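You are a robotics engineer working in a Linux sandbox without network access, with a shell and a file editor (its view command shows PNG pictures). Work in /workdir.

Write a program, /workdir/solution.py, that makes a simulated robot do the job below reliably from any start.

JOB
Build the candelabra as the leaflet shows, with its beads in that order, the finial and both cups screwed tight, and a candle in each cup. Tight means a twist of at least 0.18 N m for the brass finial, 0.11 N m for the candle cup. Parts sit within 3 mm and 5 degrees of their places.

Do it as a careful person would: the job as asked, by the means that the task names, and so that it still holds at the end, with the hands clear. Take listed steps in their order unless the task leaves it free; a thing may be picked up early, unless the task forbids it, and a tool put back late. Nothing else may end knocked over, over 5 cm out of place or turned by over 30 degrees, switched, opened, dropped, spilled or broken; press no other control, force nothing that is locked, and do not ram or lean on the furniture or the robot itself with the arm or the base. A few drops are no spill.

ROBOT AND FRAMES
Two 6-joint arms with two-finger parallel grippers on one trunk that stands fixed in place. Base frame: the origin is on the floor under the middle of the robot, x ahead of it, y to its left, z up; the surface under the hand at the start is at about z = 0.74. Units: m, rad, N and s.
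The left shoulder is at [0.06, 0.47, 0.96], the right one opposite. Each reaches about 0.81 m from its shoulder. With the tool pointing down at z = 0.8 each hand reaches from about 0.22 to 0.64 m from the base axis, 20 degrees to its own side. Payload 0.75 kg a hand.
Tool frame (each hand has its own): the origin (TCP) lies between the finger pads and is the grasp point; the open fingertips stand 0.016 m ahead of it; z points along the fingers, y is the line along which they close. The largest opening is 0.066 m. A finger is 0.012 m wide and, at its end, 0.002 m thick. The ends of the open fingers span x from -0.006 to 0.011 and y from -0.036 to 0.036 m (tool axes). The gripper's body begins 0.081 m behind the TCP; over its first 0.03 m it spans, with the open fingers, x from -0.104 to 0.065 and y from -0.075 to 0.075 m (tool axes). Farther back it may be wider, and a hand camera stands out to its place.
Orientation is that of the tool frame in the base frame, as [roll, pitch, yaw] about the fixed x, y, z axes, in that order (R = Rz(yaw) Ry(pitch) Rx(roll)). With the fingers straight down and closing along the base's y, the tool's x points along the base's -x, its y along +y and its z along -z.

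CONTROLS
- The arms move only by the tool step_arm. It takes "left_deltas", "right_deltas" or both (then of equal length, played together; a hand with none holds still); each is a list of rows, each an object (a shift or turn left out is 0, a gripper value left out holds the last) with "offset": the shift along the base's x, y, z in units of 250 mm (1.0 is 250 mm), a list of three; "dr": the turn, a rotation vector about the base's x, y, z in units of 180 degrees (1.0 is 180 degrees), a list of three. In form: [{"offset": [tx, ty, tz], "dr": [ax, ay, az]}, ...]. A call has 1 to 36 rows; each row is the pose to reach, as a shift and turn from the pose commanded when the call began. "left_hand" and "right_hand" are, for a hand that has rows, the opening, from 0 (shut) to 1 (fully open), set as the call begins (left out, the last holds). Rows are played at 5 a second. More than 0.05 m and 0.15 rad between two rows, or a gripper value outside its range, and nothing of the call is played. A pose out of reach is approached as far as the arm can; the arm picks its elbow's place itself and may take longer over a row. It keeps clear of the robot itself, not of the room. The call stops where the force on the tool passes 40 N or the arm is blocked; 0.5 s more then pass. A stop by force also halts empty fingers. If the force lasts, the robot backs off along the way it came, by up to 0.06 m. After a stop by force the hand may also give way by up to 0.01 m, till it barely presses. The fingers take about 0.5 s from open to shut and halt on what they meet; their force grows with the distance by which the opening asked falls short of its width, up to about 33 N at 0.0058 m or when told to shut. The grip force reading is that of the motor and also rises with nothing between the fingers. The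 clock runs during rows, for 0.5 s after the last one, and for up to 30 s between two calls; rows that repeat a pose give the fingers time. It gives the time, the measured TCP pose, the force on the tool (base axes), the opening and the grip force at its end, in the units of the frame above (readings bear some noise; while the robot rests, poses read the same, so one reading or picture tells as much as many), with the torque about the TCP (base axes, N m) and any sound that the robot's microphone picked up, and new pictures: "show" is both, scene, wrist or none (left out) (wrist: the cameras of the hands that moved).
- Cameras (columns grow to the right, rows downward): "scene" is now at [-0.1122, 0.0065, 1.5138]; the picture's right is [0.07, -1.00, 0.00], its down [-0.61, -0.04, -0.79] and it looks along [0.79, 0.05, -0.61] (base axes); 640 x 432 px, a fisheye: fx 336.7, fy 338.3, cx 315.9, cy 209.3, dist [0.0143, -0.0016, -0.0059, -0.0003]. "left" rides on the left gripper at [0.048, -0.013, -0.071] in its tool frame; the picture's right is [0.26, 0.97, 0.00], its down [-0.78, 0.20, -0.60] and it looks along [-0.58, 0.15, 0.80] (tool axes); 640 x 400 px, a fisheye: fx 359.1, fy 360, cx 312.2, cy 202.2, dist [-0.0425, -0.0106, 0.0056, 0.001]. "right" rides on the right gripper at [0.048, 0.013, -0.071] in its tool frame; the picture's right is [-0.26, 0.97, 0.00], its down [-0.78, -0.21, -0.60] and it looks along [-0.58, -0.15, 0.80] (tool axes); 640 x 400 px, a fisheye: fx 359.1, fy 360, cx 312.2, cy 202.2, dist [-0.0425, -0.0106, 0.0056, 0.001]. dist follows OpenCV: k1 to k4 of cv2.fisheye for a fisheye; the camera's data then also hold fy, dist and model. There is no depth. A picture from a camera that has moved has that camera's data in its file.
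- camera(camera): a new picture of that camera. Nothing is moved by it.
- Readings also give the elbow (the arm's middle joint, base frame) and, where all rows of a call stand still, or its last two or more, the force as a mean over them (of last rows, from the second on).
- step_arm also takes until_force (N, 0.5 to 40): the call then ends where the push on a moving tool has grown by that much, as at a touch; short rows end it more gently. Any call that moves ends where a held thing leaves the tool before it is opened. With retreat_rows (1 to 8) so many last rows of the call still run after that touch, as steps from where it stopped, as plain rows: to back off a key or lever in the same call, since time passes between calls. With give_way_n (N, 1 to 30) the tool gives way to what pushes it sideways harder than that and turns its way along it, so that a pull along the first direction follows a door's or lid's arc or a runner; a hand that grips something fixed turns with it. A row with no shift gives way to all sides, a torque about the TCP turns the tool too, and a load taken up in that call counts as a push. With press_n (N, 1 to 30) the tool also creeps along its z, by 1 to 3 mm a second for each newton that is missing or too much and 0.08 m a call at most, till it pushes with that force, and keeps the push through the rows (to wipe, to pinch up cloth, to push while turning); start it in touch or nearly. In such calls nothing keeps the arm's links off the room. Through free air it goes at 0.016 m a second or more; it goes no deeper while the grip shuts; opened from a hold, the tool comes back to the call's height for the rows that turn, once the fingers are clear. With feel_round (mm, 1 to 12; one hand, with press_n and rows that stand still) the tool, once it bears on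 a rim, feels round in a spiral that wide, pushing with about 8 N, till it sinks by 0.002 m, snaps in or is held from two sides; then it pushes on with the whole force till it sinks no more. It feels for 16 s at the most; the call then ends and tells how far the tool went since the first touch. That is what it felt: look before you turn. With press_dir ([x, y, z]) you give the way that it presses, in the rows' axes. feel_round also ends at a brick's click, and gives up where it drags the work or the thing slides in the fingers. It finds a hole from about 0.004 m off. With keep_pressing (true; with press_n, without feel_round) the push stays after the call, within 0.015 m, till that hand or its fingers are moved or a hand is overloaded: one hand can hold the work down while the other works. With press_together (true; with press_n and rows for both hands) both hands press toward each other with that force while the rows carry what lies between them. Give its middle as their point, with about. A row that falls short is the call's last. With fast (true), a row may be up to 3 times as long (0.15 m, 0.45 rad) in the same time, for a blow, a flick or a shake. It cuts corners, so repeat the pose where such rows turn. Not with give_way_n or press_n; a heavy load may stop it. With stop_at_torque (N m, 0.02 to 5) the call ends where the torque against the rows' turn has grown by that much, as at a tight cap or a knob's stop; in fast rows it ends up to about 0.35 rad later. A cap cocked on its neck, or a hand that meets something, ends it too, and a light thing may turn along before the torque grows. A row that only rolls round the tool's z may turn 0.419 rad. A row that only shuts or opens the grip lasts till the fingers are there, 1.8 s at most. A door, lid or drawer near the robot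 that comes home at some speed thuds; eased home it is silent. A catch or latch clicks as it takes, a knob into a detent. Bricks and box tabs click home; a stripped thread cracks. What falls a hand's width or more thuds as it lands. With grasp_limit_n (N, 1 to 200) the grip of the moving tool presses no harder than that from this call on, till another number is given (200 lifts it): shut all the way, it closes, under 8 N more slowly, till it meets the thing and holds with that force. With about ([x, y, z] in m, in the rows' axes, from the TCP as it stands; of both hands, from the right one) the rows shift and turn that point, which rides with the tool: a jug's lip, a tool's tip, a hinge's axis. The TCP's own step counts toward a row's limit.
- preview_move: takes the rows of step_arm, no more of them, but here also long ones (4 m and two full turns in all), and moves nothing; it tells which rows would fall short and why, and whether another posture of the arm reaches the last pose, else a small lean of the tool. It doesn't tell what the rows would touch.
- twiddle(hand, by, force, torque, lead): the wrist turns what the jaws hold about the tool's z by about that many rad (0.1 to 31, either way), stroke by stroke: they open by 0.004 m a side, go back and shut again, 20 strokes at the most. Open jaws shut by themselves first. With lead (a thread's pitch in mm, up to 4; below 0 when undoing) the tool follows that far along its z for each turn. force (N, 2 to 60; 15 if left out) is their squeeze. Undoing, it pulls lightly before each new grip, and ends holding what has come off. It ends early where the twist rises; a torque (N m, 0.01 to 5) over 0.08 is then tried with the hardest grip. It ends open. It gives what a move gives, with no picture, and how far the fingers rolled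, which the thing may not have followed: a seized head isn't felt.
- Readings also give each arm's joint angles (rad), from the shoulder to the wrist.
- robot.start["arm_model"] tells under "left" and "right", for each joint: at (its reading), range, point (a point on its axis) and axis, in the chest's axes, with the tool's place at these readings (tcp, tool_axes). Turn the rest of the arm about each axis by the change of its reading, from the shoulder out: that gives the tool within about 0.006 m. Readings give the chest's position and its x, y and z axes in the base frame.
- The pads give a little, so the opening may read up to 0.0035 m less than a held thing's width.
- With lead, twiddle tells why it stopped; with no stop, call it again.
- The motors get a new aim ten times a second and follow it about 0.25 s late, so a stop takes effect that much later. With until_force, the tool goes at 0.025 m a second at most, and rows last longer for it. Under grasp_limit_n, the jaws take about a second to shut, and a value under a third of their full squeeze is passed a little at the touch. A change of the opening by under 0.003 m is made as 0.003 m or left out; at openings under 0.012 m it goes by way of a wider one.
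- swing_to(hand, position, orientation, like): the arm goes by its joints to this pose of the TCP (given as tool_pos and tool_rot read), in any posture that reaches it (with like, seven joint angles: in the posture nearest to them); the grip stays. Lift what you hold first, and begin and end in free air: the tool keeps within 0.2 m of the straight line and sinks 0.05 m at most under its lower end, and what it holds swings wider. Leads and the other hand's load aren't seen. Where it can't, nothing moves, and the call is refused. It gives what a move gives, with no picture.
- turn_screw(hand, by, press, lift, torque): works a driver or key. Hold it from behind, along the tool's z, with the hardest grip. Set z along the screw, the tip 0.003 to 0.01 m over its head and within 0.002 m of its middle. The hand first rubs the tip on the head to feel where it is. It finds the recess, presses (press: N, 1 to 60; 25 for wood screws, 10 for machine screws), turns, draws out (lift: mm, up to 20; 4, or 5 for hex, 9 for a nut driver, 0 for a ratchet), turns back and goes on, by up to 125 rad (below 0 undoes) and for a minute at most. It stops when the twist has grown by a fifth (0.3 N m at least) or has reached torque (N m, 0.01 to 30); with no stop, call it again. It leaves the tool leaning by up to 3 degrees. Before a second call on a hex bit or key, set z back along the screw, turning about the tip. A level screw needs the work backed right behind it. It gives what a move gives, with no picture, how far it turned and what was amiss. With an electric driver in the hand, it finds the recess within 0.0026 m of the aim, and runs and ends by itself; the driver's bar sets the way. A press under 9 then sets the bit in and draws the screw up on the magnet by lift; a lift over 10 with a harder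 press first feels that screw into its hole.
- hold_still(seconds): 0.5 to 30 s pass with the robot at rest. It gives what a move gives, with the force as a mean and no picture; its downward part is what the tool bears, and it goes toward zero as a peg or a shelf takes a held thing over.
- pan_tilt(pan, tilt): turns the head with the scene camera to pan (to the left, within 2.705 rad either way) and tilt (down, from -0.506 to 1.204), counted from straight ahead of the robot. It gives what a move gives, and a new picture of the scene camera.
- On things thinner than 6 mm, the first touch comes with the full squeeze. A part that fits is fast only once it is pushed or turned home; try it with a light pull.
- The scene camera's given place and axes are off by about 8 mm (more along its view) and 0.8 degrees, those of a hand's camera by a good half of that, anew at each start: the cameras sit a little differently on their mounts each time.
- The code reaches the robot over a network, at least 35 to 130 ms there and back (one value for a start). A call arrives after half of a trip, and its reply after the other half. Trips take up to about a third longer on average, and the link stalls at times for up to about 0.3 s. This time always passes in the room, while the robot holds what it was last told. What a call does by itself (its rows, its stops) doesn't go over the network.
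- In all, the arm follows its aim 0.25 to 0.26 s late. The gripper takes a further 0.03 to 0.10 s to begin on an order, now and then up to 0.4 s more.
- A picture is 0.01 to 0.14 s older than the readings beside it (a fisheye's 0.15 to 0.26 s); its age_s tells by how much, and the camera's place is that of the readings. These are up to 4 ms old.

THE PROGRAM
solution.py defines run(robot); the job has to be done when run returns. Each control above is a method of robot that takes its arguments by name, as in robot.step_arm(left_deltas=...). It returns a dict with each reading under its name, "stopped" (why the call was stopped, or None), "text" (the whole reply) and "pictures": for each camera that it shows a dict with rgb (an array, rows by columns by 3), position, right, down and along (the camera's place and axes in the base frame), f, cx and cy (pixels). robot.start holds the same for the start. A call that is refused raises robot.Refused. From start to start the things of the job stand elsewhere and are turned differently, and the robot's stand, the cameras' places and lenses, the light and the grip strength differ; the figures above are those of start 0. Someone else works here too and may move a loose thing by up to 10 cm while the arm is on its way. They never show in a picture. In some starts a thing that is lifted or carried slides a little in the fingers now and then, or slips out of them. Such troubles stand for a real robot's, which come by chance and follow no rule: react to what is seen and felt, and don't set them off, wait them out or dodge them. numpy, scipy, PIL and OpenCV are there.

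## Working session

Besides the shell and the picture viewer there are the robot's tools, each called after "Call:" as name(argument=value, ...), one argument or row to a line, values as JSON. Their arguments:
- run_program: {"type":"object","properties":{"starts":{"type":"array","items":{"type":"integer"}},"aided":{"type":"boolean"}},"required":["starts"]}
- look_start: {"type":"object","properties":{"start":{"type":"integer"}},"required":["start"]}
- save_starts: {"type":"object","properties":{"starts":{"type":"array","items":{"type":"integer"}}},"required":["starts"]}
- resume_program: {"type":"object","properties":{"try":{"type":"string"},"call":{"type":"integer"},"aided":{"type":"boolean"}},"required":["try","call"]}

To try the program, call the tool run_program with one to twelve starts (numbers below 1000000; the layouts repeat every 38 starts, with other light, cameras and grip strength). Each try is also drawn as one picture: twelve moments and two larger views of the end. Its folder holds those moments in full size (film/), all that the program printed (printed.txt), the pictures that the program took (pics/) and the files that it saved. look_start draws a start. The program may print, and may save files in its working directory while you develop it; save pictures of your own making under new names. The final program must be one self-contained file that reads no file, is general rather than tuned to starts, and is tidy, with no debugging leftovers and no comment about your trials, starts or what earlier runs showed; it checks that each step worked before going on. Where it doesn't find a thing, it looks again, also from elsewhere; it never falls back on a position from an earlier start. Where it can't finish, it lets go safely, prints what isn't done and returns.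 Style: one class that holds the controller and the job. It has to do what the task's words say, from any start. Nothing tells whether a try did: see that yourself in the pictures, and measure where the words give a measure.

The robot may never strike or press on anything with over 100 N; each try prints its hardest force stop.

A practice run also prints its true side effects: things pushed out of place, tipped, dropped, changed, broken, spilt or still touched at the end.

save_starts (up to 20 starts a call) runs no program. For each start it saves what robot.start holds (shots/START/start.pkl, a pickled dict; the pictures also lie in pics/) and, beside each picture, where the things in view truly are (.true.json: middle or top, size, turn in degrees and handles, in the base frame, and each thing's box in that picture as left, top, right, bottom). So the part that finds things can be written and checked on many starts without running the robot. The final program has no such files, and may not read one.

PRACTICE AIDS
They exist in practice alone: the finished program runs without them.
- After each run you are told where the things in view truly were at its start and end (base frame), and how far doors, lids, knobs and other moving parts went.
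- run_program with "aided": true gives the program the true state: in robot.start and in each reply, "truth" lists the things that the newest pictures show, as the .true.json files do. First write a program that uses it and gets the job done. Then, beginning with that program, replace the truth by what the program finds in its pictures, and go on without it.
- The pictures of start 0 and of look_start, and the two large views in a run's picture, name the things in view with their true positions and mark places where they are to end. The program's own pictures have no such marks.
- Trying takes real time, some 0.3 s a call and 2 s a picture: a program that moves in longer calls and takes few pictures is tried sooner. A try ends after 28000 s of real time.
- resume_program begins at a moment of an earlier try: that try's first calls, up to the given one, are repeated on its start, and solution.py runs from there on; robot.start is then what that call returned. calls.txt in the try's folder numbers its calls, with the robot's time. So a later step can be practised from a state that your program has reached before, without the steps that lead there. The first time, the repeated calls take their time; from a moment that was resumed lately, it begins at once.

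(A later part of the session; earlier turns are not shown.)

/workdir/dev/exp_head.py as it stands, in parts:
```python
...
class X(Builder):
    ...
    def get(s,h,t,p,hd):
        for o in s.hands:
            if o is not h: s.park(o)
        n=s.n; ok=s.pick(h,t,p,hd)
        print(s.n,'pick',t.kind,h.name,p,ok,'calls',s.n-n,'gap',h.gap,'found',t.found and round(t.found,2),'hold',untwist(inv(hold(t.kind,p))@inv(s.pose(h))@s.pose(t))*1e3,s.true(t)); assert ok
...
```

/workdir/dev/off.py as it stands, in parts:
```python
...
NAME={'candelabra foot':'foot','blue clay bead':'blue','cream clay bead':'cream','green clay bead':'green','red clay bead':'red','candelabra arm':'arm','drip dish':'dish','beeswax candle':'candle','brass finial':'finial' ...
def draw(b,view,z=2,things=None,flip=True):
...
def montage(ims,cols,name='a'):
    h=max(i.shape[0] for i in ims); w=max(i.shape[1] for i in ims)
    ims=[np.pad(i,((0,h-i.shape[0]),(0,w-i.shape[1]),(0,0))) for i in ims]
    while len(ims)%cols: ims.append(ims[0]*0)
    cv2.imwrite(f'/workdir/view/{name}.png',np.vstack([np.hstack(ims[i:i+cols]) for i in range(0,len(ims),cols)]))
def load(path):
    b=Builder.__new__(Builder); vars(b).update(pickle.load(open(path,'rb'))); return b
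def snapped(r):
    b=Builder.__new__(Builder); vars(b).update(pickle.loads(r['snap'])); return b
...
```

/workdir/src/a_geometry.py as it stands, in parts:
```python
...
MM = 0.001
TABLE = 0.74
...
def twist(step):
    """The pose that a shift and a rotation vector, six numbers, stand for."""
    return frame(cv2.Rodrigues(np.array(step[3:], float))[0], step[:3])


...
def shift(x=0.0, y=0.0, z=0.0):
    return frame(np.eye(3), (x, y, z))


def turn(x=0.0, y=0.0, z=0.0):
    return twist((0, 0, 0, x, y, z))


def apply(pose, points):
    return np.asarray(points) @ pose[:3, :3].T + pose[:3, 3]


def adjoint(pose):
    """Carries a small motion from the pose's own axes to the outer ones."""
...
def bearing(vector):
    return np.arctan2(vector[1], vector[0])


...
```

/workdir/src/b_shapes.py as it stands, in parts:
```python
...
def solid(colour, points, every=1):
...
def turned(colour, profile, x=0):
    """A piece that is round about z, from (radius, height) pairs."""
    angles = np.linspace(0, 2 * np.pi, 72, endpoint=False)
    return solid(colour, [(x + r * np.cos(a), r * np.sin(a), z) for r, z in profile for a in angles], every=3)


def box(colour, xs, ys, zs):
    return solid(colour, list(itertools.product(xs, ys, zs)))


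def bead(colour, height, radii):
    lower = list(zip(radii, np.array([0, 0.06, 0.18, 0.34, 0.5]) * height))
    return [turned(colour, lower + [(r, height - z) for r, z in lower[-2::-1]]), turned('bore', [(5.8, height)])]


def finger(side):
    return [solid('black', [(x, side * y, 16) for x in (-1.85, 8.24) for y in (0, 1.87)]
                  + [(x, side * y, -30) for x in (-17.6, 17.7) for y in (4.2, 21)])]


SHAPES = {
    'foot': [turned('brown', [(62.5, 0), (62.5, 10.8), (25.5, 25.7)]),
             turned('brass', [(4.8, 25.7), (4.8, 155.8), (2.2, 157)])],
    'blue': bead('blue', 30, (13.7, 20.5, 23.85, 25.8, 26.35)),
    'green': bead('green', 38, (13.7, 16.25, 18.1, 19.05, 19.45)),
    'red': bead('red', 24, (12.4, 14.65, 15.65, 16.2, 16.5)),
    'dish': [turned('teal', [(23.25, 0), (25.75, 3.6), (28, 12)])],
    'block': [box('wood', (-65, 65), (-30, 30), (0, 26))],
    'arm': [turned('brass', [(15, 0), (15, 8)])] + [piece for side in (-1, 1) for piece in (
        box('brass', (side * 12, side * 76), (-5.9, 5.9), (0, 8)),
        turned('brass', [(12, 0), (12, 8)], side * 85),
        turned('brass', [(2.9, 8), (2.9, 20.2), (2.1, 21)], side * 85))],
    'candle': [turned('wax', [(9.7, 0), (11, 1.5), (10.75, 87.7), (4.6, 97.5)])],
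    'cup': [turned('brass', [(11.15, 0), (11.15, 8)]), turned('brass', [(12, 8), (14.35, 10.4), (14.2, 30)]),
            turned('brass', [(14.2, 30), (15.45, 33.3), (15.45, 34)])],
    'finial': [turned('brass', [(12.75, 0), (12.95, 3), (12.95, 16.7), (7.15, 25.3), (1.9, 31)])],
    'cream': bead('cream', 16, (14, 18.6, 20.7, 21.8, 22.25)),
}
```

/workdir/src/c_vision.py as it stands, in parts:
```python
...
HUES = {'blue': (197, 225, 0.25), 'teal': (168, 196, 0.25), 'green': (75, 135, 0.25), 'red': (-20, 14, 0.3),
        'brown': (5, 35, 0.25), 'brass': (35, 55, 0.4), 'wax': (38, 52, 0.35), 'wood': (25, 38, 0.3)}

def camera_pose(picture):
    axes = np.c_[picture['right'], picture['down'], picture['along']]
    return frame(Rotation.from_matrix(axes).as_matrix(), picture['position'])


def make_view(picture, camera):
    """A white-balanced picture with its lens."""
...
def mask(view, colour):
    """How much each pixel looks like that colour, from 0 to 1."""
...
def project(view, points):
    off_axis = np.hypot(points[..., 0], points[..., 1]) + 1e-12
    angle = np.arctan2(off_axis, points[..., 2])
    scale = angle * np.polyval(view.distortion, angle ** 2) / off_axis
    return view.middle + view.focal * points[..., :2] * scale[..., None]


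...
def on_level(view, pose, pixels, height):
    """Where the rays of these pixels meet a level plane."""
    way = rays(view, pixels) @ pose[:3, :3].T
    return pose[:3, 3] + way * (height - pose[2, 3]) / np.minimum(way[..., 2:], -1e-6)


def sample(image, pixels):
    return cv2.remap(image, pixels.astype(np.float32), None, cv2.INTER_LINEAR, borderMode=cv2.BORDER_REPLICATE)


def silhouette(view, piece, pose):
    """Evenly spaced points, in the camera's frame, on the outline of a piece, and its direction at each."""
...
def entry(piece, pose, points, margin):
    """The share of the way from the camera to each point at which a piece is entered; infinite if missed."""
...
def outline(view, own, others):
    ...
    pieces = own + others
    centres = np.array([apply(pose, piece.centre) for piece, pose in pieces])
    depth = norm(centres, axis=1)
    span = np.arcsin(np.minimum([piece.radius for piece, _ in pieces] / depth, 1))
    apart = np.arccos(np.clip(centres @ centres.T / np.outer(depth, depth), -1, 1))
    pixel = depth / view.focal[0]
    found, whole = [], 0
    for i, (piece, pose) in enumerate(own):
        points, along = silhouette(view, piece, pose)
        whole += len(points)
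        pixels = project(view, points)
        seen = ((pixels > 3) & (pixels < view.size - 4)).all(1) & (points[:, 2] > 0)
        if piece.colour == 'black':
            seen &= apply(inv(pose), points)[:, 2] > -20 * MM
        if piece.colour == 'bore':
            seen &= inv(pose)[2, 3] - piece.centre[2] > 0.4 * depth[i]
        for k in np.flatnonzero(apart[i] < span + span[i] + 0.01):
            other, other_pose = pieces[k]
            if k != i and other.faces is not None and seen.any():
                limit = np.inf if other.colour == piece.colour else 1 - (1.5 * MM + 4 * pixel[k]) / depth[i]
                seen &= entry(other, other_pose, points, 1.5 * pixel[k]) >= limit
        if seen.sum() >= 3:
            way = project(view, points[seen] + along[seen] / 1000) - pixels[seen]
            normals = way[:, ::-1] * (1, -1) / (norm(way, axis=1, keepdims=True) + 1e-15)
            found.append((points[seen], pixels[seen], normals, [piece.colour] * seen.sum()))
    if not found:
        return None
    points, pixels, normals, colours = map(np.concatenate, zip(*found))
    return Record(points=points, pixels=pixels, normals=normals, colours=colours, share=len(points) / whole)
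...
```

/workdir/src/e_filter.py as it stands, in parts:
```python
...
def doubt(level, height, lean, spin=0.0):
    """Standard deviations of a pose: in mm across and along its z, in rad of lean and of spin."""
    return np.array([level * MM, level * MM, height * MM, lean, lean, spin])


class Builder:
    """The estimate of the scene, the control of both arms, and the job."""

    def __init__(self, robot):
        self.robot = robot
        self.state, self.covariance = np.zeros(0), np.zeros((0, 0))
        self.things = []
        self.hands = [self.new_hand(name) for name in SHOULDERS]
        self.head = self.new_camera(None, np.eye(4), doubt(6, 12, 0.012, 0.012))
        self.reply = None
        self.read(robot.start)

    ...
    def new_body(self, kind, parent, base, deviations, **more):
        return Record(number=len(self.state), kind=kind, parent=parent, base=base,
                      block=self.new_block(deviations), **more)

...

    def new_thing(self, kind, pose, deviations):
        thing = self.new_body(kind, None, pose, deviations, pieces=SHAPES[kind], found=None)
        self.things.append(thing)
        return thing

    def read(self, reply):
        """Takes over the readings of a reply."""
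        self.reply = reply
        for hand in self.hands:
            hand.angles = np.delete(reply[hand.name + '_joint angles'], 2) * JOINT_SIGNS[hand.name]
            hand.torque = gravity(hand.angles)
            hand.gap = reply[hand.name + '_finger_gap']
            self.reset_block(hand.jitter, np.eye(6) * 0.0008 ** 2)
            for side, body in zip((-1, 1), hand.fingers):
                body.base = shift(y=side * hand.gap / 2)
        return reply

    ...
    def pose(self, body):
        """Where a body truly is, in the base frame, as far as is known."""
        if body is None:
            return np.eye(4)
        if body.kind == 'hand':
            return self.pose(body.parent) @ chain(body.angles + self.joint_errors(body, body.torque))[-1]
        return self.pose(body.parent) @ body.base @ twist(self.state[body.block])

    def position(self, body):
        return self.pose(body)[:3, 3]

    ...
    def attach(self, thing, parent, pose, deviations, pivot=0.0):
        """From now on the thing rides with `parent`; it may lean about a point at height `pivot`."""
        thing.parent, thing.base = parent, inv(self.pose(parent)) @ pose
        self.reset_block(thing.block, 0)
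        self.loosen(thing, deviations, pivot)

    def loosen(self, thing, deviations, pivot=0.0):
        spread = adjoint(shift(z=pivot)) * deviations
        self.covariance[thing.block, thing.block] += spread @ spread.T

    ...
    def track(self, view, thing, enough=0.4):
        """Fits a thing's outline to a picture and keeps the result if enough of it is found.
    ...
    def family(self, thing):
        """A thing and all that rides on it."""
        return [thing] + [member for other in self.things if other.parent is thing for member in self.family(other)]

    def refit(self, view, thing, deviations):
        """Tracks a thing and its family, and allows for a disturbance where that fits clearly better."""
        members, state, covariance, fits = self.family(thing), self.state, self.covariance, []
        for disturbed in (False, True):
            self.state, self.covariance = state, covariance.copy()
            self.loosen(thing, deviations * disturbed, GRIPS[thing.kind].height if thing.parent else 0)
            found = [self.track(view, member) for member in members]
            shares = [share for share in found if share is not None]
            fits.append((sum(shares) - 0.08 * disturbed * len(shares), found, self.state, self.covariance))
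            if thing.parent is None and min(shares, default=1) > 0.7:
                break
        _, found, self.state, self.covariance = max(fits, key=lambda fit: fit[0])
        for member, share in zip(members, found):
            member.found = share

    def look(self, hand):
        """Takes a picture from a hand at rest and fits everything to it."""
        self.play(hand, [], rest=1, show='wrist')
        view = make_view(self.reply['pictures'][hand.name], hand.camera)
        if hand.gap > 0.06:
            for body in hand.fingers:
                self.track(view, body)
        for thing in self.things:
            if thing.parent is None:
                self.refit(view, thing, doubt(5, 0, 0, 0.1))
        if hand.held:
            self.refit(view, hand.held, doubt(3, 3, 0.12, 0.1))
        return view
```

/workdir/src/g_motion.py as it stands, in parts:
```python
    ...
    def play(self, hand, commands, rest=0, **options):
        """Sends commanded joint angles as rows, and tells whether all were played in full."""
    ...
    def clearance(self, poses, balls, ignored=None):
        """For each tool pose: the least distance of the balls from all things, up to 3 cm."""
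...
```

View /workdir/view/a.png

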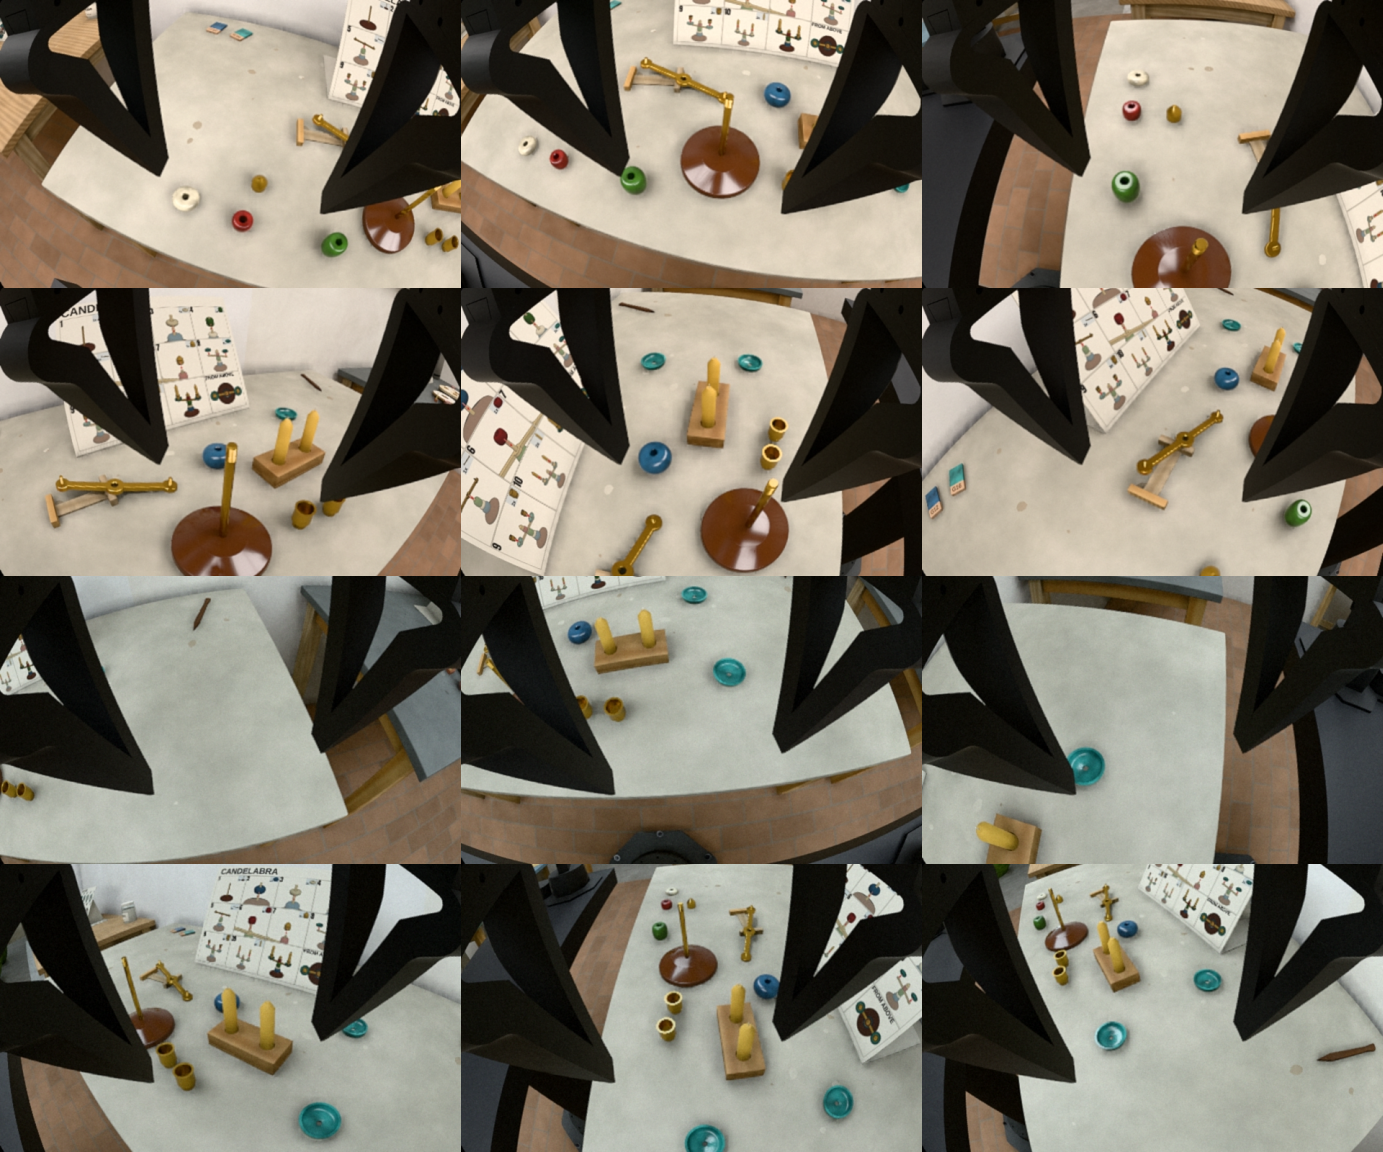

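```bash
cd /workdir && cat > /tmp/s.py <<'E'
exec(open('/workdir/dev/off.py').read())
# rectify the leaflet on its plane (truth pose), and the rest from above
ims=[];R=[]
def plane(b,v,T,us,vs):
    U,V=np.meshgrid(us,vs); P=apply(inv(b.pose(v.camera))@T,np.stack([U,V,0*U],-1)); return np.clip(sample(v.rgb,project(v,P))[...,::-1]*190,0,255).astype(np.uint8)
for st in (0,9,10,14,21,27,31,34):
    L=pickle.load(open(f'/workdir/runs/021_start{st}/log.pkl','rb')); b=load(f'/workdir/runs/021_start{st}/snap_begin.pkl')
    r=[r for r in L[1:] if 'scene' in r['pictures']][0]; v=make_view(r['pictures']['scene'],b.head)
    a=[a for a in r['truth'] if a['name']=='leaflet'][0]
    T=shift(*a['centre'][:2],TABLE)@turn(z=np.radians(a['yaw']))@shift(0,-.0965,0)@turn(x=np.radians(62))
    ims.append(plane(b,v,T,np.arange(-.24,.24,.00125),np.arange(.33,-.03,-.00125)))
    a=[a for r in L for a in r.get('truth',[]) if a['name']=='arm rest'][0]; T=shift(*a['centre'][:2],TABLE+.01)@turn(z=np.radians(a['yaw']))
    best=None
    for r in L[1:32]:
        if 'left' in r['pictures']:
            c=snapped(r); v=make_view(r['pictures']['left'],c.hands[0].camera); im=plane(c,v,T,np.arange(-.096,.096,.0005),np.arange(.072,-.072,-.0005))
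            p=(inv(c.pose(v.camera))@T)[:3,3]; px=project(v,p)
            sc=norm(p)+(im.max(2)<40).mean()+(((px<40)|(px>v.size-40)).any())
            if best is None or sc<best[0]: best=(sc,im)
    R.append(best[1])
montage(ims+R,4); print(a)
E
python /tmp/s.py
```

```text
Traceback (most recent call last):
  File "/tmp/s.py", line 9, in <module>
    a=[a for a in r['truth'] if a['name']=='leaflet'][0]
      ~~~~~~~~~~~~~~~~~~~~~~~~~~~~~~~~~~~~~~~~~~~~~~~^^^
IndexError: list index out of range
```

View /workdir/view/a.png

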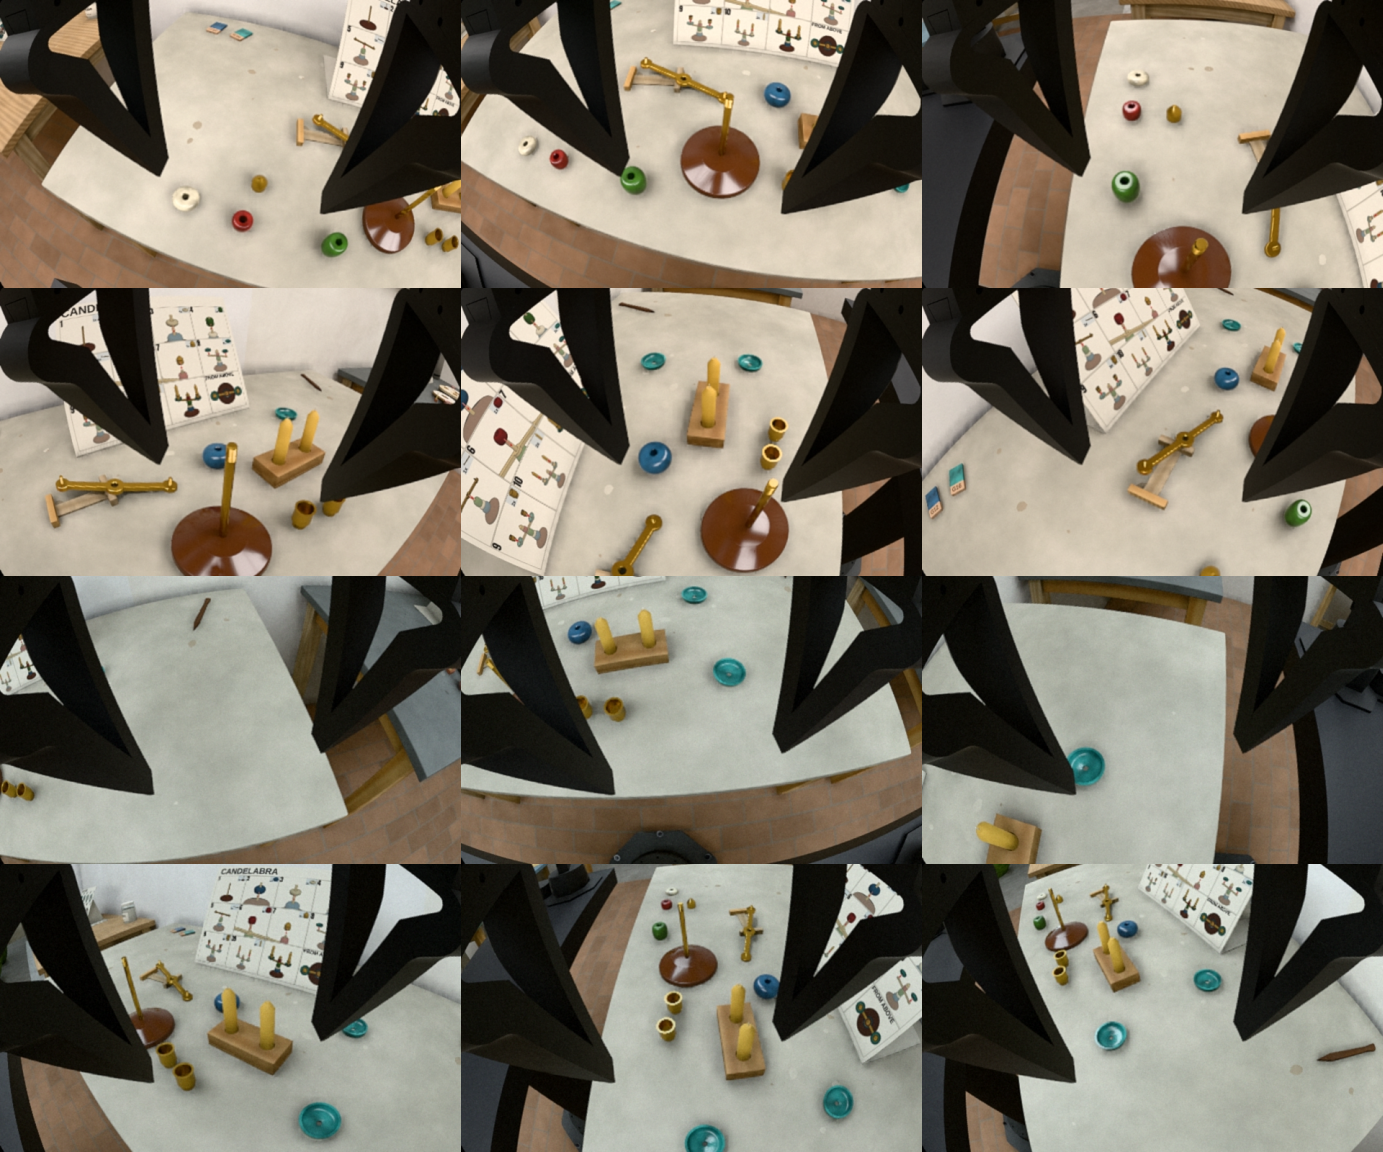

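```bash
cd /workdir && sed -i "s/a=\[a for a in r\['truth'\] if a\['name'\]=='leaflet'\]\[0\]/a=[a for q in L for a in q.get('truth',[]) if a['name']=='leaflet'][0]/" /tmp/s.py && python /tmp/s.py && echo ok
```

```text
{'name': 'arm rest', 'centre': [0.6, 0.377, 0.747], 'size': [0.112, 0.06, 0.014], 'yaw': -87.0, 'tilt': 0, 'foot_top_z': [0.74, 0.754]}
ok
```

View /workdir/view/a.png

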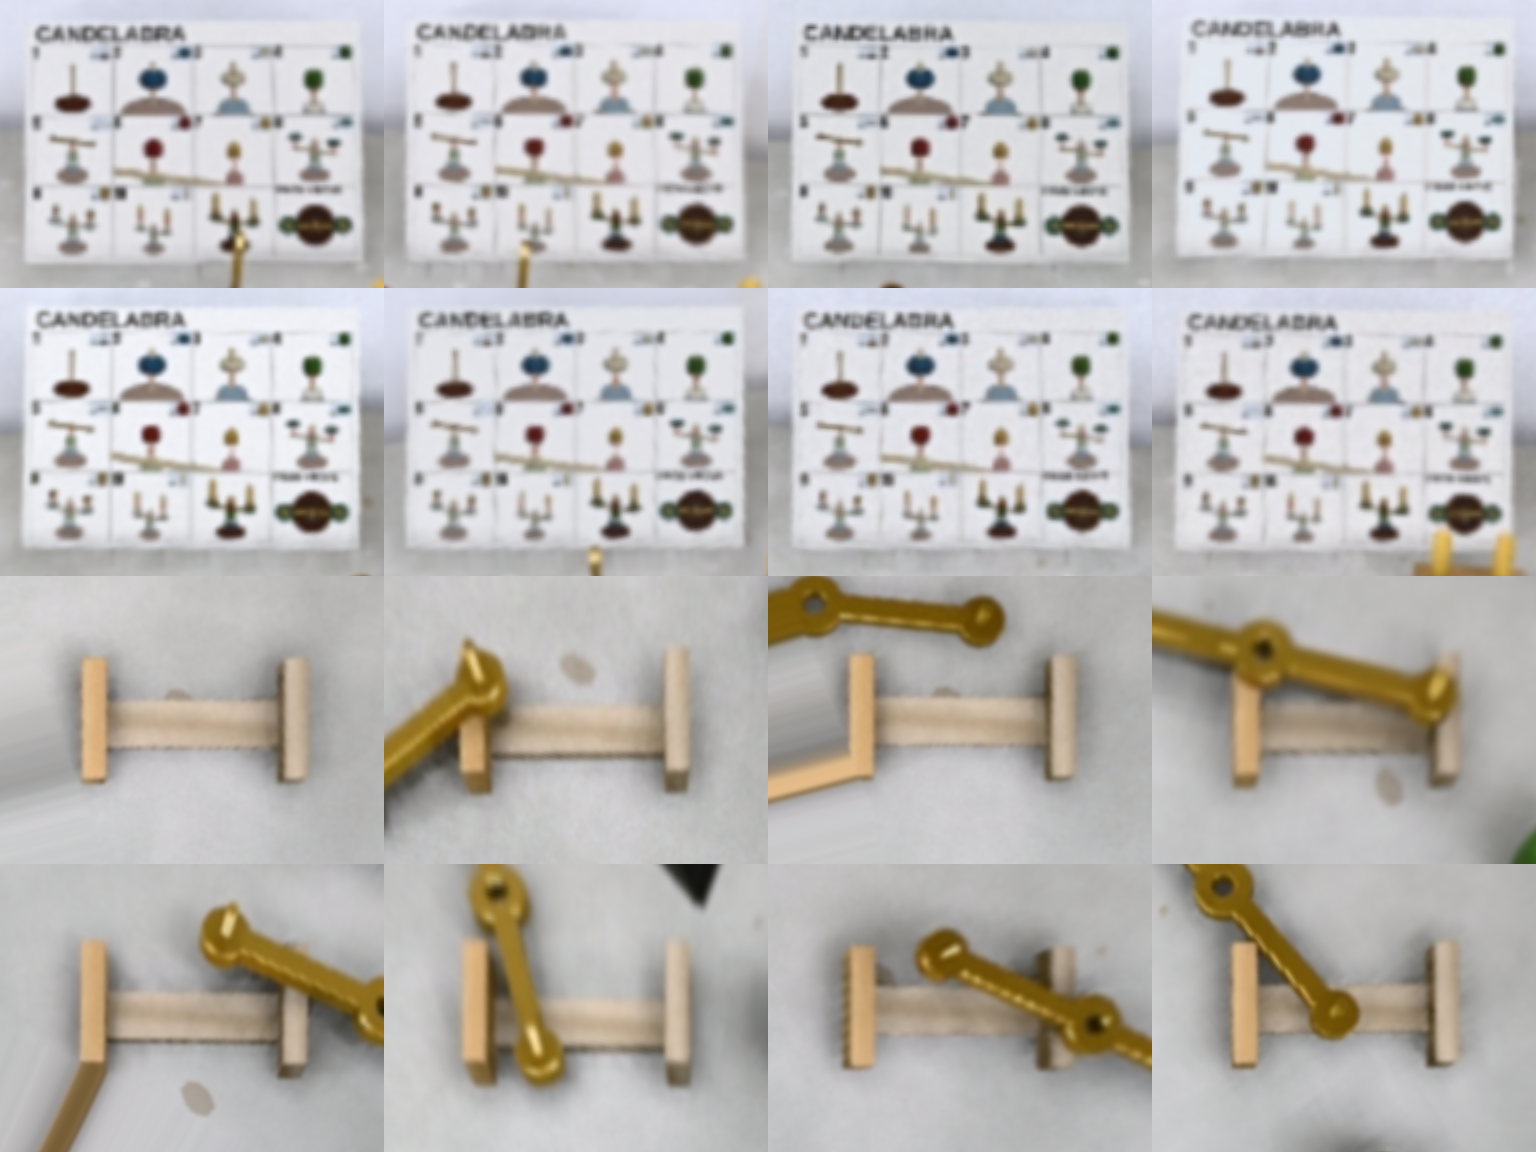

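```bash
cd /workdir && python - <<'E'
p='src/b_shapes.py'; s=open(p).read()
s=s.replace('''def finger(side):''','''def printed(colour, right, up, wide, high):
    """An oval on the leaflet's sheet, which leans back from its lower edge."""
    return solid(colour, apply(turn(x=1.08), [(right + wide * np.cos(a), up + high * np.sin(a), 0)
                                              for a in np.arange(24) * np.pi / 12]))


def finger(side):''')
s=s.replace("""    'block': [box('wood', (-65, 65), (-30, 30), (0, 26))],
""","""    'block': [box('wood', (-65, 65), (-30, 30), (0, 26))],
    'rest': [box('wood', (-56, -44), (-30, 30), (0, 14)), box('cream', (44, 56), (-30, 30), (0, 14)),
             box('cream', (-44, 44), (-12, 12), (0, 5))],
    'leaflet': [printed('red', -49, 145, 12.5, 12), printed('blue', -49, 233, 17, 13),
                printed('green', 151, 234, 12.5, 14), printed('brown', -150, 201, 22, 11),
                solid(None, [(x, y, z) for x in (-212, 212) for y, z in ((0, 0), (141, 265), (193, 0))])],
""")
s=s.replace("(25.5, 25.7)]),\n             turned('brass', [(4.8, 25.7),","(25.5, 25.7), (8, 28)]),\n             turned('brass', [(4.8, 28),")
s=s.replace("""'cup': [turned('brass', [(11.15, 0), (11.15, 8)]), turned('brass', [(12, 8), (14.35, 10.4), (14.2, 30)]),
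            turned('brass', [(14.2, 30), (15.45, 33.3), (15.45, 34)])],""","""'cup': [turned('mirror', [(12, 8), (14.35, 10.4), (14.2, 30)]), turned('mirror', [(11.15, 0), (11.15, 8)]),
            turned('mirror', [(14.2, 30), (15.45, 33.3), (15.45, 34)])],""")
s=s.replace("'cream': bead('cream', 16, (14, 18.6, 20.7, 21.8, 22.25)),","'cream': bead('cream', 16, (14, 18.6, 20.7, 21.8, 22.25))[::-1],")
open(p,'w').write(s)

p='src/c_vision.py'; s=open(p).read()
s=s.replace("'wood': (25, 38, 0.3)}","'wood': (25, 38, 0.3),\n        'mirror': (35, 130, 0.3)}")
s=s.replace("""        points, along = silhouette(view, piece, pose)
""","""        if piece.colour is None:
            continue
        points, along = silhouette(view, piece, pose)
""")
s=s.replace("""                seen &= entry(other, other_pose, points, 1.5 * pixel[k]) >= limit""","""                margin = min(1.5 * pixel[k], 0.5 * MM if k < len(own) else np.inf)
                seen &= entry(other, other_pose, points, margin) >= limit""")
open(p,'w').write(s)

p='src/e_filter.py'; s=open(p).read()
a=s.index("    def new_thing"); b=s.index("    def read(")
s=s[:a]+'''    def new_thing(self, kind):
        return self.new_body(kind, None, np.eye(4), np.zeros(6), pieces=SHAPES[kind], found=None, located=False)

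    @property
    def things(self):
        """All things whose places are known."""
        return [thing for thing in self.stock if thing.located]

    def all_of(self, kind):
        return [thing for thing in self.stock if thing.kind == kind]

'''+s[b:]
s=s.replace("""        self.things = []
""","")
s=s.replace("""        self.reply = None
""","""        self.stock = [self.new_thing(kind) for kind in STOCK]
        (self.foot,), (self.arm,) = self.all_of('foot'), self.all_of('arm')
        for side, candle in zip((-1, 1), self.all_of('candle')):
            self.attach(candle, self.all_of('block')[0], shift(side * 35 * MM, 0, 6 * MM), doubt(0.7, 0.3, 0.02))
        self.reply = None
""")
s=s.replace('''class Builder:''','''STOCK = ('foot', 'blue', 'green', 'red', 'dish', 'dish', 'block', 'leaflet', 'arm', 'candle', 'candle',
         'cup', 'cup', 'finial', 'cream', 'rest')


class Builder:''')
s=s.replace('''        spread = adjoint(shift(z=pivot)) * deviations
''','''        pose = self.pose(thing)
        spread = adjoint(inv(pose) @ shift(*apply(pose, (0, 0, pivot)))) * deviations
''')
s=s.replace("in mm across and along its z, in rad of lean and of spin","in mm on the level and in height, in rad of lean and of spin")
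s=s.replace("[member for other in self.things if other.parent","[member for other in self.stock if other.parent")
a=s.index("    def look(self, hand):")
s=s[:a]+'''    def photograph(self, hand):
        """A view from a hand that has come to rest."""
        self.play(hand, [], rest=1, show='wrist')
        view = make_view(self.reply['pictures'][hand.name], hand.camera)
        view.reply = self.reply
        if hand.gap > 0.06:
            for body in hand.fingers:
                self.track(view, body)
        return view

    def look(self, hand):
        """Fits all things to a new picture, and notes for each how much of it was found."""
        view = self.photograph(hand)
        for thing in self.things:
            if thing.parent is None:
                self.refit(view, thing, doubt(5, 0, 0, 0.1))
        if hand.held:
            self.refit(view, hand.held, doubt(3, 3, 0.12, 0.1))
'''
open(p,'w').write(s)
E
cat > src/f_search.py <<'E'

    # ------------------------------------------------------------ searching

    def seeds(self, view, kind, fallen):
        """Poses that a thing might have, from the patches in a picture that are like its first piece."""
        self.read(view.reply)
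        camera, mark = self.pose(view.camera), SHAPES[kind][0]
        radius = max(norm(piece.points - mark.centre, axis=1).max()
                     for piece in SHAPES[kind] if piece.colour == mark.colour)
        for pixels, attitude in itertools.product(patches(view, mark.colour), attitudes(kind, fallen)):
            centre = apply(attitude, mark.centre)
            points = on_level(view, camera, pixels, centre[2])
            x, y, _ = middle = points.mean(0)
            size = np.sqrt(2 * pixels.var(0).sum()) / view.focal[0] * norm(middle - camera[:3, 3])
            if not (0.15 < x < 0.95 and abs(y) < 0.75 and 0.5 < size / radius < 1.4):
                continue
            if kind == 'leaflet':
                headings = [-np.pi / 2]
            elif kind in ('arm', 'block', 'rest') or attitude[2, 0] < -0.5:
                count = {'arm': 1, 'block': 1, 'candle': 2, 'rest': 4}.get(kind, 8)
                headings = bearing(np.linalg.eigh(np.cov(points.T))[1][:, 2]) + np.arange(count) * 2 * np.pi / count
            else:
                headings = [0]
            for heading in headings:
                yield shift(x, y) @ turn(z=heading) @ shift(*-centre[:2]) @ attitude

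    def evidence(self, views, thing):
        """Tracks a thing and its family through these pictures, and gives how much they speak for its pose."""
        score = 0
        for view in views:
            self.read(view.reply)
            shares = [share for member in self.family(thing) if (share := self.track(view, member)) is not None]
            score += np.mean(shares) - 0.45 if shares else 0
            if score < -0.6:
                break
        return score

    def discover(self, views, thing, fallen):
        """Gives a thing the pose for which the pictures speak most, if there is a good one."""
        state, covariance, tried, fits = self.state, self.covariance, [], []
        heart, propped = np.append(thing.pieces[0].centre, 0)[None], thing.kind == 'arm'
        for view in views:
            self.state = state.copy()
            for pose in list(self.seeds(view, thing.kind, fallen)):
                key = np.r_[pose[:3, 3], 0.03 * pose[:3, 0], 0.03 * pose[:3, 2]]
                if any(norm(key - other) < 0.008 for other in tried) or self.clearance(pose[None], heart) < 0:
                    continue
                tried.append(key)
                self.state, self.covariance = state.copy(), covariance.copy()
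                self.attach(thing, None, pose, doubt(20, 6 * propped, 0.06 * propped, 0.2))
                self.set_located(thing, True)
                score = self.evidence([view] + [other for other in views if other is not view], thing)
                self.set_located(thing, False)
                if score > 0.3 and self.clearance(self.pose(thing)[None], heart) > 3 * MM:
                    fits.append((score, pose, self.state, self.covariance))
        self.state, self.covariance = state, covariance
        if fits:
            _, thing.base, self.state, self.covariance = max(fits, key=lambda fit: fit[0])
            self.set_located(thing, True)
        return fits
E
cat >> src/c_vision.py <<'E'
def patches(view, colour):
    """The pixels of each connected patch of a colour."""
    _, labels, stats, _ = cv2.connectedComponentsWithStats((mask(view, colour) > 0.5).astype(np.uint8))
    return [np.argwhere(labels[y:y + high, x:x + wide] == label)[:, ::-1] + (x, y)
            for label, (x, y, wide, high, area) in enumerate(stats) if label and 12 < area < 20000]


E
cat >> src/b_shapes.py <<'E'

def attitudes(kind, fallen):
    """The ways in which a thing may rest on the table: upright, and on its side if it may have fallen."""
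    angles = [0] * (kind != 'candle') + [np.pi / 2] * (fallen and kind in ('green', 'red', 'finial', 'cup', 'candle'))
    points = np.vstack([piece.points for piece in SHAPES[kind]])
    return [shift(z=TABLE - apply(turn(y=angle), points)[:, 2].min()) @ turn(y=angle) for angle in angles]


E
cat > dev/det.py <<'E'
exec(open('/workdir/dev/off.py').read())
NAME.update({'leaflet':'leaflet','arm rest':'rest'})
for path in sys.argv[1:]:
    L=pickle.load(open(f'/workdir/runs/{path}/log.pkl','rb')); b=Builder(Record(start=L[0])); views=[]
    T=[a for r in L[1:32] for a in r.get('truth',[])]
    for r in L[1:32]:
        for c,p in r['pictures'].items():
            cam=b.head if c=='scene' else [h for h in b.hands if h.name==c][0].camera
            if c=='scene': b.head.base=camera_pose(p)
            v=make_view(p,cam); v.reply=r; views.append(v); b.read(r)
            if cam.parent:
                for f in cam.parent.fingers: b.track(v,f)
    out=[]; t00=time.time()
    for t in b.stock:
        if t.parent: continue
        t0=time.time(); fits=b.discover(views,t,False)
        if not fits: out.append(f'{t.kind} MISSING'); continue
        P=b.pose(t)@shift(0,.0965*(t.kind=='leaflet'))
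        e=min([norm(a['centre'][:2]-P[:2,3]) for a in T if NAME.get(a['name'])==t.kind] or [np.nan])*1e3
        sec=max([f[0] for f in fits if norm((f[1]@twist(f[2][t.block]))[:2,3]-b.position(t)[:2])>.012] or [0])
        out.append(f'{t.kind} {e:.0f}mm {max(f[0] for f in fits):.1f}/{sec:.1f}')
    print(path,f'{time.time()-t00:.0f}s',' | '.join(out))
E
python dev/det.py 021_start{0,9,10,14} > /tmp/a.txt 2>&1 & python dev/det.py 021_start{21,27,31,34}; wait; cat /tmp/a.txt
```

```text
Traceback (most recent call last):
  File "/workdir/dev/det.py", line 16, in <module>
    t0=time.time(); fits=b.discover(views,t,False)
                         ~~~~~~~~~~^^^^^^^^^^^^^^^
  File "<string>", line 705, in discover
AttributeError: 'Builder' object has no attribute 'set_located'Traceback (most recent call last):
  File "/workdir/dev/det.py", line 16, in <module>
    t0=time.time(); fits=b.discover(views,t,False)
                         ~~~~~~~~~~^^^^^^^^^^^^^^^
  File "<string>", line 705, in discover
AttributeError: 'Builder' object has no attribute 'set_located'
```

```bash
cd /workdir && python - <<'E'
p='src/e_filter.py'; s=open(p).read()
s=s.replace('''    def refit(self''','''    def set_located(self, thing, located):
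        for member in self.family(thing):
            member.located = located

    def refit(self''')
open(p,'w').write(s)
E
export OMP_NUM_THREADS=1 OPENBLAS_NUM_THREADS=1; python dev/det.py 021_start{0,9,10,14} > /tmp/a.txt 2>&1 & python dev/det.py 021_start{21,27,31,34}; wait; cat /tmp/a.txt
```

```text
021_start21 13s foot 2mm 2.8/0.0 | blue 1mm 3.5/0.0 | green 2mm 3.5/0.0 | red 2mm 3.6/0.0 | dish 1mm 4.2/4.1 | dish 1mm 4.1/0.0 | block 0mm 4.5/0.0 | leaflet 3mm 3.9/0.0 | arm 4mm 4.3/0.0 | cup 1mm 2.4/1.9 | cup 1mm 2.0/0.0 | finial 2mm 3.3/0.0 | cream 2mm 0.8/0.0 | rest 3mm 3.1/0.0
021_start27 16s foot 4mm 4.3/0.0 | blue 3mm 4.4/0.0 | green 2mm 3.7/0.0 | red 2mm 3.2/0.0 | dish 2mm 3.5/3.1 | dish 4mm 3.1/0.0 | block 3mm 4.6/0.0 | leaflet 3mm 3.6/0.0 | arm 2mm 4.0/0.0 | cup 2mm 3.7/2.8 | cup 3mm 2.8/0.0 | finial 1mm 4.6/0.0 | cream 1mm 1.5/0.0 | rest 2mm 2.9/0.0
021_start31 19s foot 1mm 4.6/0.0 | blue 7mm 3.4/0.0 | green 2mm 2.7/0.0 | red 2mm 2.8/0.0 | dish 7mm 4.6/3.8 | dish 9mm 3.8/0.0 | block 5mm 5.8/0.0 | leaflet 5mm 3.0/0.0 | arm 1mm 4.6/0.0 | cup 3mm 3.4/1.2 | cup 4mm 3.0/0.0 | finial 2mm 3.1/0.0 | cream 3mm 0.8/0.0 | rest 4mm 3.4/0.0
021_start34 16s foot 6mm 4.4/0.0 | blue 1mm 4.4/0.0 | green 3mm 4.1/0.0 | red 3mm 2.6/0.0 | dish 2mm 4.1/3.7 | dish 1mm 3.9/0.0 | block 2mm 5.0/0.0 | leaflet 4mm 2.8/0.0 | arm 5mm 3.3/0.0 | cup 2mm 5.3/3.8 | cup 2mm 3.7/0.0 | finial 2mm 4.2/0.0 | cream 2mm 0.9/0.0 | rest 3mm 2.5/0.0
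021_start0 16s foot 6mm 4.0/3.3 | blue 4mm 3.4/0.0 | green 4mm 3.7/0.0 | red 3mm 4.8/0.0 | dish 5mm 4.4/4.1 | dish 6mm 4.2/0.0 | block 7mm 5.2/0.0 | leaflet 6mm 3.1/0.0 | arm 4mm 3.8/0.0 | cup 6mm 2.9/2.2 | cup 5mm 2.1/0.0 | finial 5mm 4.3/0.0 | cream 5mm 2.5/0.0 | rest 6mm 3.3/0.0
021_start9 17s foot 4mm 4.2/0.0 | blue 1mm 3.7/0.0 | green 0mm 3.0/0.0 | red 3mm 3.8/0.0 | dish 5mm 3.9/3.3 | dish 3mm 3.1/0.0 | block 5mm 5.2/0.0 | leaflet 8mm 3.6/0.0 | arm 2mm 3.1/0.0 | cup 3mm 2.6/2.0 | cup 4mm 2.1/0.0 | finial 2mm 4.2/0.0 | cream 0mm 1.4/0.0 | rest MISSING
021_start10 17s foot 5mm 4.0/0.0 | blue 6mm 4.7/0.0 | green 1mm 4.1/0.0 | red 5mm 4.3/0.0 | dish 8mm 3.5/2.8 | dish 7mm 2.8/0.0 | block 6mm 4.1/0.0 | leaflet 5mm 2.3/0.0 | arm 4mm 4.9/0.0 | cup 5mm 4.0/4.0 | cup 6mm 4.0/0.6 | finial 4mm 5.5/0.0 | cream 2mm 3.3/0.0 | rest 6mm 3.2/0.0
021_start14 13s foot 14mm 4.1/0.0 | blue 15mm 3.2/0.0 | green 13mm 3.4/0.0 | red 15mm 2.5/0.0 | dish 7mm 3.7/2.9 | dish 6mm 3.0/0.0 | block 9mm 5.0/0.0 | leaflet 15mm 3.1/0.0 | arm 16mm 2.8/0.0 | cup 11mm 4.5/3.3 | cup 7mm 3.3/0.0 | finial 12mm 3.3/0.0 | cream 12mm 1.2/0.0 | rest 16mm 1.9/0.0
```

```bash
cd /workdir && export OMP_NUM_THREADS=1 OPENBLAS_NUM_THREADS=1; cat dev/det.py - > /tmp/s.py <<'E'
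    a=load(f'/workdir/runs/{path}/snap_begin.pkl')
    for n,c in (('aided',a),('free',b)):
        print(n,'head',c.state[c.head.block]*1e3,c.state[c.head.lens]*(1,1,1e3,1e3,1))
        for h in c.hands: print('  ',h.name,'sh',c.state[h.parent.block]*1e3,'j',c.state[h.block]*1e3,'sag',c.state[h.sag][1:5]*1e3,'cam',c.state[h.camera.block]*1e3,c.state[h.camera.lens]*(1,1,1e3,1e3,1))
    print('sd foot',np.sqrt(np.diag(b.covariance)[b.foot.block])*1e3)
    t=b.all_of('cream')[0]; ims=[]
    for v in views:
        b.read(v.reply); f=b.track(v,t,2)
        if f is None: continue
        c=project(v,apply(inv(b.pose(v.camera))@b.pose(t),(0,0,.008))).astype(int); im=np.pad(draw(b,v,3,[t],False),((120,120),(120,120),(0,0)))[c[1]*3:c[1]*3+240,c[0]*3:c[0]*3+240].copy(); cv2.putText(im,f'{f:.2f}',(5,20),0,.6,(0,0,255),2); ims.append(im)
    IM=globals().setdefault('IM',[]); IM+=ims[:6]
montage(IM,6)
E
python /tmp/s.py 021_start14 021_start31 | grep -v '^021'
```

```text
aided head [ -2.1   2.  -12.1 -14.6   7.4   6.2] [-0.3 -0.5 -0.6  0.1 -0.1]
   left sh [-15.8   1.3  -2.2  -0.1   3.2  -1.8] j [-10.2  -3.4  -8.4  19.9 -90.5  36. ] sag [ 0.2 -0.5 -0.6 -0.5] cam [-1.5  5.3 -5.  -0.4  1.3 -0.8] [ 0.4  0.2  0.4 -0.3 -0.3]
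   right sh [ 5.2 -0.2 -0.2  4.2 -1.1 -3.1] j [-17.8   0.4   2.   47.1  32.3  73.7] sag [0.1 0.1 0.7 1.4] cam [-0.3 -2.4 -4.2 -2.2  1.9  6.8] [-0.2 -1.4  0.3 -2.2 -0.3]
free head [ -1.2  -0.8 -10.1 -14.5  13.5  14.6] [-0.4 -0.3 -0.2 -0.1 -0.1]
   left sh [-6.   1.1 -2.4  0.   2.7 -4. ] j [-22.9   0.6 -10.8  22.2 -90.   32.7] sag [-0.4 -0.6 -1.3 -4.3] cam [-1.4  5.2 -4.9  0.7  1.1 -1.1] [ 0.4 -0.1  0.4 -2.  -0.3]
   right sh [ 4.7 -2.4  0.4  3.4 -0.4 -4.7] j [-27.2  -1.9   3.1  46.8  31.7  75.2] sag [0.  0.2 1.  3. ] cam [-0.4 -2.4 -4.1 -2.   1.8  6.6] [-0.5 -1.3 -0.3 -1.8 -0.3]
sd foot [ 1.8  1.9  0.   0.   0.  14.4]
aided head [ 4.8 -2.  13.5 -1.6 10.  -3.1] [-0.5 -0.   0.7 -0.  -0.1]
   left sh [-1.8  2.9 -0.2 -4.5  1.6  2.6] j [ 15.    1.   -3.6 -65.3  -7.8 -36.4] sag [-0.  -0.2  0.8 -2.7] cam [ 1.9  1.7 -3.4 -6.9  2.   6.1] [ 0.4 -1.4 -0.3 -1.3 -0.3]
   right sh [-2.4  4.9 -5.7 -3.8  4.2  2.2] j [ 12.7  23.8   7.1 -46.7 -62.  210.5] sag [ 0.7  0.4 -0.3  0.1] cam [ 1.4  1.3  1.1  0.1 -3.3  3.5] [ 1.3 -0.2  2.1  0.2 -0.6]
free head [ 3.5 -1.1 10.4 -3.  13.5  1. ] [-0.4  0.2  0.9 -0.5 -0.1]
   left sh [-1.5  4.4 -1.6 -5.1  0.8  1.8] j [ 10.1  -0.3  -5.3 -65.8  -4.9 -35.8] sag [ 0.  -0.3  0.8 -4.6] cam [ 1.8  1.7 -3.4 -6.4  2.6  6.4] [ 0.5 -1.5 -0.3 -1.1 -0.3]
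   right sh [ 0.8 -1.5 -0.3 -1.5 -2.  -1.6] j [ -9.1   2.3   5.4  17.9  30.8 -40.6] sag [-0.8  0.4 -0.9 -1. ] cam [0.7 1.1 1.5 1.  0.3 3.9] [ 0.2 -0.8  1.1 -1.3 -0.2]
sd foot [ 2.4  2.5  0.   0.   0.  24.6]
```

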